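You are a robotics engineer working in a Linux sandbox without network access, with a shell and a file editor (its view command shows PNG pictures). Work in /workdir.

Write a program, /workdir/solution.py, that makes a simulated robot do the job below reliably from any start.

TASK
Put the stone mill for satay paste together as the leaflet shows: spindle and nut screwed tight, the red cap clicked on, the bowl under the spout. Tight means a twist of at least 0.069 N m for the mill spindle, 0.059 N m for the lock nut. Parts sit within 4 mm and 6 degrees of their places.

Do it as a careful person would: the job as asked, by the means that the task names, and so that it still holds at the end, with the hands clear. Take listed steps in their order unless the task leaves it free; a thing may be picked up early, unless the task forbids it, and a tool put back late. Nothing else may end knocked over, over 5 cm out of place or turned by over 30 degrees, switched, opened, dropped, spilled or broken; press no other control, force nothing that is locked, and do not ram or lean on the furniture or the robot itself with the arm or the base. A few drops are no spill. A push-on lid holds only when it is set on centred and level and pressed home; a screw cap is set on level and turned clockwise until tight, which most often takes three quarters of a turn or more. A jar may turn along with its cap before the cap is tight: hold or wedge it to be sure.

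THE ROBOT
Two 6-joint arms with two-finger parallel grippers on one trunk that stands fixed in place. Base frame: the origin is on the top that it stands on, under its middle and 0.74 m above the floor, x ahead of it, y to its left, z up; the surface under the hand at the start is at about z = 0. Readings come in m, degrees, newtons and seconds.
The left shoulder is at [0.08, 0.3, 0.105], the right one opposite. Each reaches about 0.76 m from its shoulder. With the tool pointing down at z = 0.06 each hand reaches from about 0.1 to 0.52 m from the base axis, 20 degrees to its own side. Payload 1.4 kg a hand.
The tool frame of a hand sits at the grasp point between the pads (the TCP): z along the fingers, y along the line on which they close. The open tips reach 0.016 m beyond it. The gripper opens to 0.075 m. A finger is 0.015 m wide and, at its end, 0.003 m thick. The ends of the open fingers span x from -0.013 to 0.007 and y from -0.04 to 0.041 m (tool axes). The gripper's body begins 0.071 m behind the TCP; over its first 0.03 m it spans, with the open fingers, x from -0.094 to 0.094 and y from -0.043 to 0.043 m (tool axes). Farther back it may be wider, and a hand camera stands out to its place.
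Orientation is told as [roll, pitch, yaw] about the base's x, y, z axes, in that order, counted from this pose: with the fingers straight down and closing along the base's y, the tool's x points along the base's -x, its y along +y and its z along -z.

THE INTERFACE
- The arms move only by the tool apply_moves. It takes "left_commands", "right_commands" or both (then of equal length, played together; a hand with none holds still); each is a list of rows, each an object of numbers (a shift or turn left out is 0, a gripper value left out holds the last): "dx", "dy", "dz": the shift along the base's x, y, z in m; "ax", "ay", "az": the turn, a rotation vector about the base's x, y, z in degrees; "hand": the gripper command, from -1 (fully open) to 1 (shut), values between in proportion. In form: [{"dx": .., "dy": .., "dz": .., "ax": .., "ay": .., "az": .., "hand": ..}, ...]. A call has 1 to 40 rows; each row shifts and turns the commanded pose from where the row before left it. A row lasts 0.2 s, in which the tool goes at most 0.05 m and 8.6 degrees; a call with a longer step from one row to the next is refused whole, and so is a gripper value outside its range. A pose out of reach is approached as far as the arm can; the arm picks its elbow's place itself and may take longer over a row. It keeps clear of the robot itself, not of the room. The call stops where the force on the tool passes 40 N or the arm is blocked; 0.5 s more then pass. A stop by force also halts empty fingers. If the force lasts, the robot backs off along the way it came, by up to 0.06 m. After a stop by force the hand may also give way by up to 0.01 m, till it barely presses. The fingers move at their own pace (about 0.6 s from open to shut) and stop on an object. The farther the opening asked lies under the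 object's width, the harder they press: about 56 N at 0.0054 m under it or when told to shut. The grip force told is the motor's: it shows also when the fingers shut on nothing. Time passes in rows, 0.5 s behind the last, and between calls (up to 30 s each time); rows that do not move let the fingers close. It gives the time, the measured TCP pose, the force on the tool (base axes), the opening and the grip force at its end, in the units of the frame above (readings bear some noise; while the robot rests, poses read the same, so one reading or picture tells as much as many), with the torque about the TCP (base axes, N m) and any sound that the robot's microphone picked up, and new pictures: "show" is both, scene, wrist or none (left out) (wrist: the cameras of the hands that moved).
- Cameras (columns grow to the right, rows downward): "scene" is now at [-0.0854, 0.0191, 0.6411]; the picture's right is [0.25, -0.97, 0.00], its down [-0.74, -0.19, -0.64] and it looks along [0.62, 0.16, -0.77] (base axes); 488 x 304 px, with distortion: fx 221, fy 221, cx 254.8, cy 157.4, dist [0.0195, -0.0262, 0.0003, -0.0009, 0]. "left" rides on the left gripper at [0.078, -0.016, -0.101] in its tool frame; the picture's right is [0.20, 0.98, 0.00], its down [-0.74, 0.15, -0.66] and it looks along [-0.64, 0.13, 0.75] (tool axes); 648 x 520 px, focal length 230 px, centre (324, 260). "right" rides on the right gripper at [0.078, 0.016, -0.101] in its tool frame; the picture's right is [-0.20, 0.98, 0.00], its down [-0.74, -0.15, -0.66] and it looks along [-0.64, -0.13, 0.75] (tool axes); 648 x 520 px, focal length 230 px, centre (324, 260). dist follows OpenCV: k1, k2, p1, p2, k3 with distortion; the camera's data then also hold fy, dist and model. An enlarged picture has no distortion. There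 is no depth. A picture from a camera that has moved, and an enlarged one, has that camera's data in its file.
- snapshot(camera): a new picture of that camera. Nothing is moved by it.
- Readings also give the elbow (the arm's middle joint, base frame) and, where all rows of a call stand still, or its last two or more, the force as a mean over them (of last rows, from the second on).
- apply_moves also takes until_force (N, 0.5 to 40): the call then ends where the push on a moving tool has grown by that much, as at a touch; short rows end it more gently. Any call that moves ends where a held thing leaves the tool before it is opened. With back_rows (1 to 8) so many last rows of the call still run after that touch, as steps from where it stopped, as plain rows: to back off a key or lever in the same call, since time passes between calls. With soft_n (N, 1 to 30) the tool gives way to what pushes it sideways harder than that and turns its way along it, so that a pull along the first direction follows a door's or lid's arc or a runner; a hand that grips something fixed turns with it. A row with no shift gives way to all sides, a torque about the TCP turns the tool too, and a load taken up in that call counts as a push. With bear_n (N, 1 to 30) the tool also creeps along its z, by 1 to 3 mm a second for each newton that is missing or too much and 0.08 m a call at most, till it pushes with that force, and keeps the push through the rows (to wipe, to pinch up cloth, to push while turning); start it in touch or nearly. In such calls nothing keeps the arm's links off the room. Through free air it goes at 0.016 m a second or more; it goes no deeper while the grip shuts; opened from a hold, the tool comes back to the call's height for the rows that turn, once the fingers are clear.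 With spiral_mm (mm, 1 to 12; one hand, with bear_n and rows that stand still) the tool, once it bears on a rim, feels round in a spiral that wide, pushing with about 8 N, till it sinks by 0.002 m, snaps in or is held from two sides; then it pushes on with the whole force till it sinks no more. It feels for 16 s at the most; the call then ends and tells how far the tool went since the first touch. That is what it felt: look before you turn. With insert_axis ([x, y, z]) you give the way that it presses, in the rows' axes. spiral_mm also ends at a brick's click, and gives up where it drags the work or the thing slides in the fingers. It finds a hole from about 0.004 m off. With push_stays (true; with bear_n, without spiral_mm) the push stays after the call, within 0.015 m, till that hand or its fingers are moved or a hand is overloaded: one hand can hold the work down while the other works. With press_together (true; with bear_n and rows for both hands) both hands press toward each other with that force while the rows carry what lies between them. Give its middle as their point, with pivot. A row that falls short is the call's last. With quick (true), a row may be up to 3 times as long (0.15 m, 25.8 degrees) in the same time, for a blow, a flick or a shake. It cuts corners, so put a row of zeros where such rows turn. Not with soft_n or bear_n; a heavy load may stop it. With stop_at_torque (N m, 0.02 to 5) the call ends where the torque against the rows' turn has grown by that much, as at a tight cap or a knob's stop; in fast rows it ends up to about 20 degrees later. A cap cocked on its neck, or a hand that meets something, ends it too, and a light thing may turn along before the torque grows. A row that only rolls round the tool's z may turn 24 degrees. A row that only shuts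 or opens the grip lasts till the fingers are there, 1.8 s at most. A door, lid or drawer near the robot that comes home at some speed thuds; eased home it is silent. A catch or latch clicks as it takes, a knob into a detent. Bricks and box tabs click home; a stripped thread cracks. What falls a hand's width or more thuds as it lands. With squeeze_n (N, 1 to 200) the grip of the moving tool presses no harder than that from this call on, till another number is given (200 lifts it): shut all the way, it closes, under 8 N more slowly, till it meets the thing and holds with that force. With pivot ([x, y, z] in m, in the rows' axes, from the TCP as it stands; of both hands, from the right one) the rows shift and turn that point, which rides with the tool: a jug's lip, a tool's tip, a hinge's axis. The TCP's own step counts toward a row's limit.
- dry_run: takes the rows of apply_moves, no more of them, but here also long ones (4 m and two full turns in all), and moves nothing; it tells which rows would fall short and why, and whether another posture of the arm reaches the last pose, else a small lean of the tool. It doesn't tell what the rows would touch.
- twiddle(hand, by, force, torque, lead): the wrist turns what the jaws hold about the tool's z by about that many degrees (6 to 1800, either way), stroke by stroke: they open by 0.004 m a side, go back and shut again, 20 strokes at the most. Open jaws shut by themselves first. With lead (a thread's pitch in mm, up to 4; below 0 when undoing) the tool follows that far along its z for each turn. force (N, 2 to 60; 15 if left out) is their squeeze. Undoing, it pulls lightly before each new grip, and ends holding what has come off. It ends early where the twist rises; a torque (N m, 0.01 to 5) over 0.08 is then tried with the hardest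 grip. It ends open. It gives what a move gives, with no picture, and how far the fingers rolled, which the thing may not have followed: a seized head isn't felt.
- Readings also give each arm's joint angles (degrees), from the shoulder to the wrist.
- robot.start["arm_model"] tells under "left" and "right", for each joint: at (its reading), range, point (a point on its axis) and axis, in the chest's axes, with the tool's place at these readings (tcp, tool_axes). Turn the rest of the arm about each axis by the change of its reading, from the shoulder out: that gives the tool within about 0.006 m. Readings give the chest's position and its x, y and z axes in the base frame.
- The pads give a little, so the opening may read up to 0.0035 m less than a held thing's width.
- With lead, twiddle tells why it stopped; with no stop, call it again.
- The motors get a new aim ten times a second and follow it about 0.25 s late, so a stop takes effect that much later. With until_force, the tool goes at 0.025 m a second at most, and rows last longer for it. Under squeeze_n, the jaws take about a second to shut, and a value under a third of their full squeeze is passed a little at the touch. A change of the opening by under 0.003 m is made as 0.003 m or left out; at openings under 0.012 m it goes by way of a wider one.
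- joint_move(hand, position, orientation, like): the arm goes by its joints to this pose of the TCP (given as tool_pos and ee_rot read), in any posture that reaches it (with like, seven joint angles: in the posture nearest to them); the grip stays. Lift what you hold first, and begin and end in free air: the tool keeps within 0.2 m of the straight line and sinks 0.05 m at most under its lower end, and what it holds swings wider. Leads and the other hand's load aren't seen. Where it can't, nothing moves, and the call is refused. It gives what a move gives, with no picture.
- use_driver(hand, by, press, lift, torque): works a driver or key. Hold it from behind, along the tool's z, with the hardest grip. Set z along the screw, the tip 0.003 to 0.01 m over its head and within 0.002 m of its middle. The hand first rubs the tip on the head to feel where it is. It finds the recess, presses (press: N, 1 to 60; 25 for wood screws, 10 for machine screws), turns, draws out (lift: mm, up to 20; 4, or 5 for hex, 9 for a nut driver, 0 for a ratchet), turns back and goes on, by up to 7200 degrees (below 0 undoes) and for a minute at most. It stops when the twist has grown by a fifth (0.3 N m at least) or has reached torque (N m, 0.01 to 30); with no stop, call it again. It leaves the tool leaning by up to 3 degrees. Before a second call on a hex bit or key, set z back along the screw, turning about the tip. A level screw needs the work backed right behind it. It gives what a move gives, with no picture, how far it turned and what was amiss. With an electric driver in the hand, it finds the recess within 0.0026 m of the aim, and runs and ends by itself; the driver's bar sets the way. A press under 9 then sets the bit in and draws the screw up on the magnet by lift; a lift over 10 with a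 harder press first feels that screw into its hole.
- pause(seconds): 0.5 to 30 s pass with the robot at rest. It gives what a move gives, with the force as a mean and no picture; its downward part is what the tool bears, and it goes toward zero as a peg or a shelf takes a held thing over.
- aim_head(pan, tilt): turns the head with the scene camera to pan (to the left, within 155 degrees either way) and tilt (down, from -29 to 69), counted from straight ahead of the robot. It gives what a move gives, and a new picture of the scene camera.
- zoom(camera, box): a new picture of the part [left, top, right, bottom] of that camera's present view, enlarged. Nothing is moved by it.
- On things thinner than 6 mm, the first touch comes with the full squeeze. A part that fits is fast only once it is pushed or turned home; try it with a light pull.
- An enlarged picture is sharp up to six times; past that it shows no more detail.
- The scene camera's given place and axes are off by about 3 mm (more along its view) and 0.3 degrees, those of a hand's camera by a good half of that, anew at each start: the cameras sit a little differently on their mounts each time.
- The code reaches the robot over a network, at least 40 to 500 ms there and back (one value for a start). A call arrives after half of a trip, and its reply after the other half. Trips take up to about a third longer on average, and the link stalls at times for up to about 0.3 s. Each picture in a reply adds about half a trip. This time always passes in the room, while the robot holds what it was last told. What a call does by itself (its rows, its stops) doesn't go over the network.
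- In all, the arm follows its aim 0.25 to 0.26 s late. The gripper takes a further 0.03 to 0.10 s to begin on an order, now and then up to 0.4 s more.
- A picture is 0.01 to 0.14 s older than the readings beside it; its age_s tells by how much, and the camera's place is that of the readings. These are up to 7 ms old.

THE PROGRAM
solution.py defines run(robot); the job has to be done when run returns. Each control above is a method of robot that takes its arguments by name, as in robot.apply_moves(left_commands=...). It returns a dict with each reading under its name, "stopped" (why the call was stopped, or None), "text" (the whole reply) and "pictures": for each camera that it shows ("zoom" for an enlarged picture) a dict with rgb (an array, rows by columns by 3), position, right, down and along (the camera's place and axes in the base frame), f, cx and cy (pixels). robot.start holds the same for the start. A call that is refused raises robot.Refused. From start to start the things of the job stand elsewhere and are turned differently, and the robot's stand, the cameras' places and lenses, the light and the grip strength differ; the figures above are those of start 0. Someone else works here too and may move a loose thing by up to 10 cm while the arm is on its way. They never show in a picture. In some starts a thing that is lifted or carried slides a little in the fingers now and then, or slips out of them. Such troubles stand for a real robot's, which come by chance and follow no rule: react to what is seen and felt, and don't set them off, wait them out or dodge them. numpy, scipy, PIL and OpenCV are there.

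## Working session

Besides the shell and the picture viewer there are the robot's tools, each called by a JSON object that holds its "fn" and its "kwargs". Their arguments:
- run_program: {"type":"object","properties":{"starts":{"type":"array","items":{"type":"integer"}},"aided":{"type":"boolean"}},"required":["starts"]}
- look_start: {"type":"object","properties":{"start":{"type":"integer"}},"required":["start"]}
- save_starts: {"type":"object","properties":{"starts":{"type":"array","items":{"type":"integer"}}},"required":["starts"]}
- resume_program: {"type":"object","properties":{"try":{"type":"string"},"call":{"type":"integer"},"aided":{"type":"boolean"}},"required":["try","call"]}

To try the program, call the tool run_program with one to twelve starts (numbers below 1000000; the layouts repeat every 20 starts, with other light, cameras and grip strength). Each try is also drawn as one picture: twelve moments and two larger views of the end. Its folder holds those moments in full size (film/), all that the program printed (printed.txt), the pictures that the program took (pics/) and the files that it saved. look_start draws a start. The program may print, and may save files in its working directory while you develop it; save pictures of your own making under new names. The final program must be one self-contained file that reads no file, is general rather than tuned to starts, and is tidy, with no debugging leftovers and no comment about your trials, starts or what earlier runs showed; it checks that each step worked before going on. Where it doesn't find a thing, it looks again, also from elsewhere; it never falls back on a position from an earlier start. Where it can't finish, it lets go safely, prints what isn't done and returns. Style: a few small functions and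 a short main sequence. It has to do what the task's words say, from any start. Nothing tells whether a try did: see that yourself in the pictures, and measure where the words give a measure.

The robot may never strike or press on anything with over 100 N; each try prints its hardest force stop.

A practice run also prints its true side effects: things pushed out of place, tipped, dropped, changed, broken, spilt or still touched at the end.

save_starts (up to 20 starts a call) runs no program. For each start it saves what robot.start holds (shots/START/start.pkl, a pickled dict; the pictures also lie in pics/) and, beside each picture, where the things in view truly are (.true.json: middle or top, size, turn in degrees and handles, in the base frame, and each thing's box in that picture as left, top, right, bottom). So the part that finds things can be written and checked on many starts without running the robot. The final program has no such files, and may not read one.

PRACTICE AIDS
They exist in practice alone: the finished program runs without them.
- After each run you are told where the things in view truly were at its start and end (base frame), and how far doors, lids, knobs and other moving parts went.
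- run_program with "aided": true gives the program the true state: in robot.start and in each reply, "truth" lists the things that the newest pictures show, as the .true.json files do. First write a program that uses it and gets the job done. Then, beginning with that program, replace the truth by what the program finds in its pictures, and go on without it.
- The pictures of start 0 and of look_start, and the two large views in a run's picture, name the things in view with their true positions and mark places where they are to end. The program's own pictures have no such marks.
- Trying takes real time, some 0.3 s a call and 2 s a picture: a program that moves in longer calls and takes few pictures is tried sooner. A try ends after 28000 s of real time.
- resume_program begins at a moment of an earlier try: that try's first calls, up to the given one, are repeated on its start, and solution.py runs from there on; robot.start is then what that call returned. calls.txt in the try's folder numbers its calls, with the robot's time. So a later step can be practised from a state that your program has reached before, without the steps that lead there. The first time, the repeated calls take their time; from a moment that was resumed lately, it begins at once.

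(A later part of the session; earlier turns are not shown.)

View /tmp/a.png

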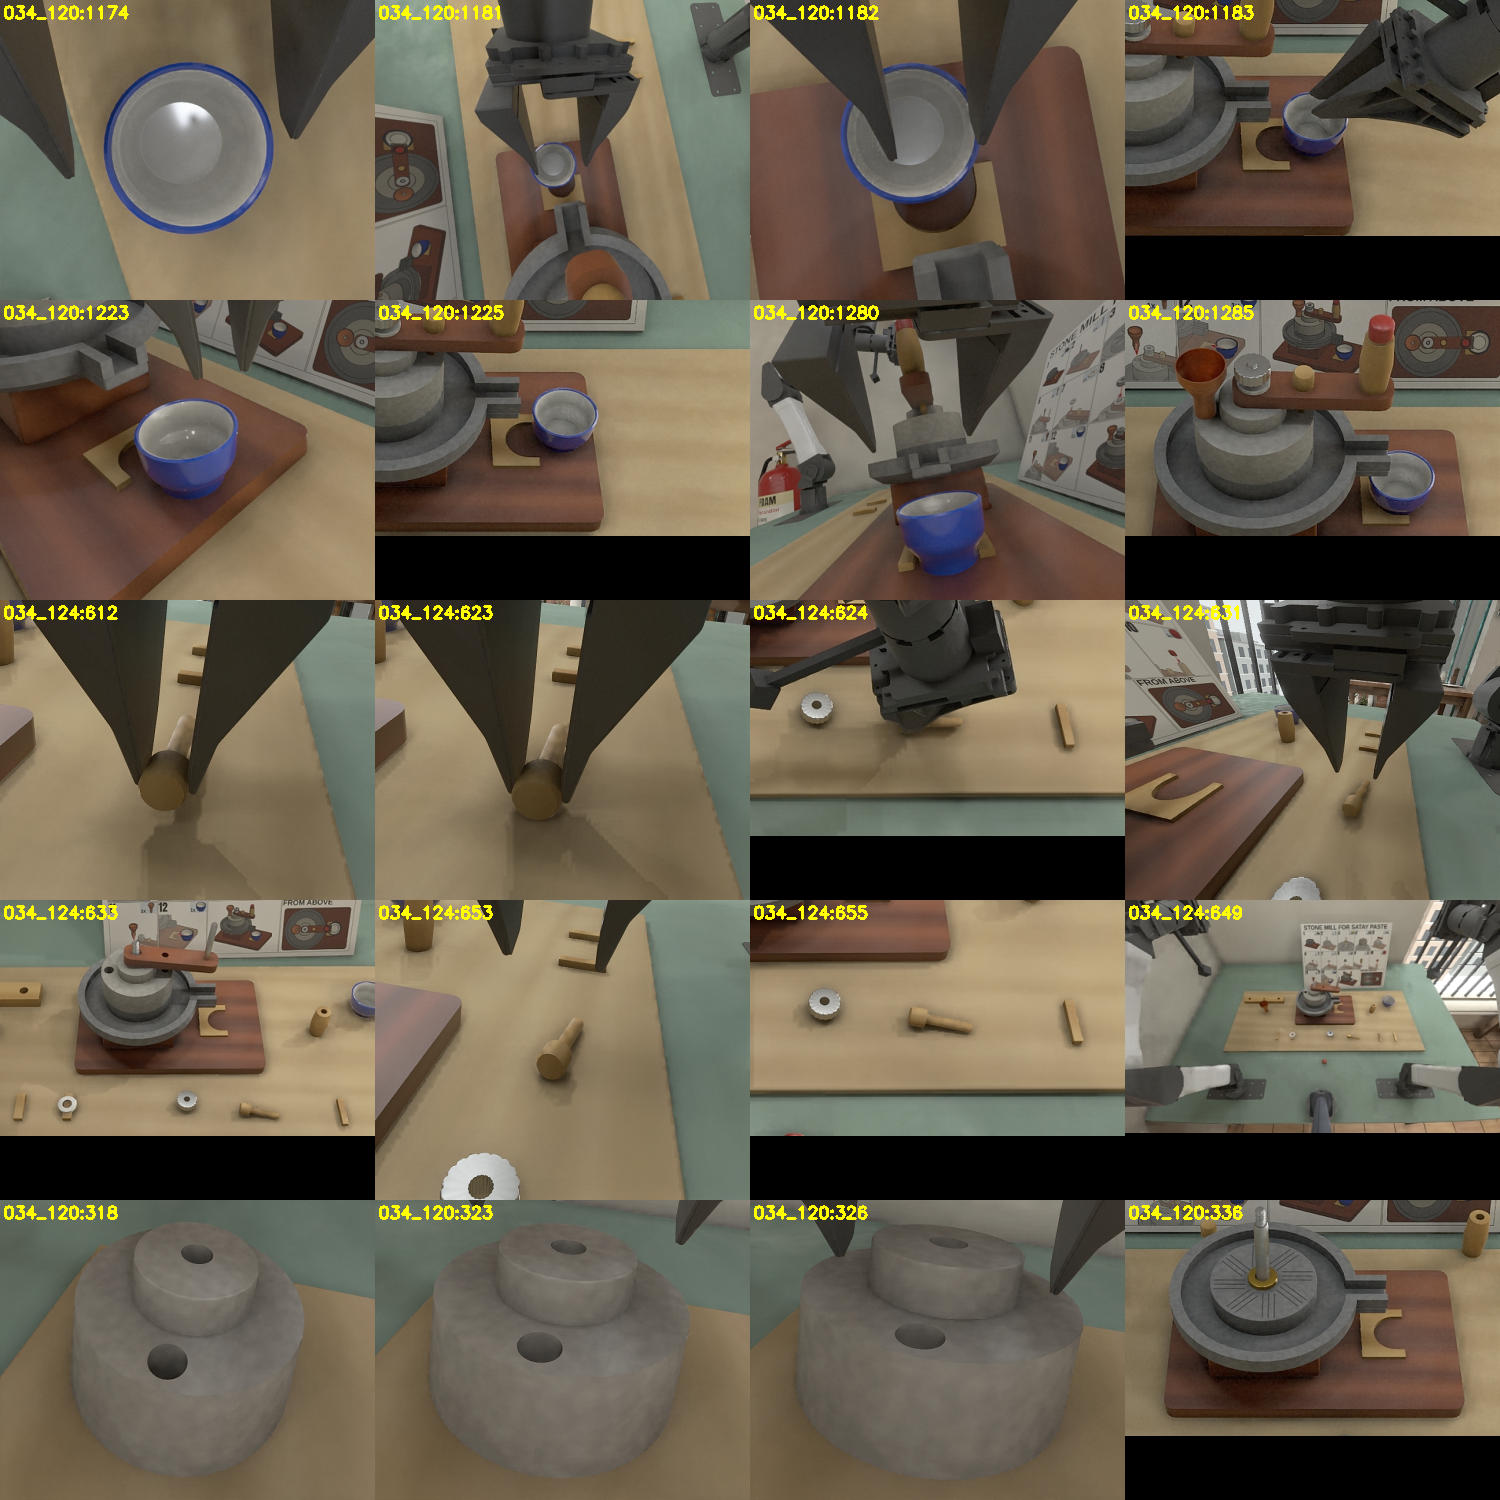

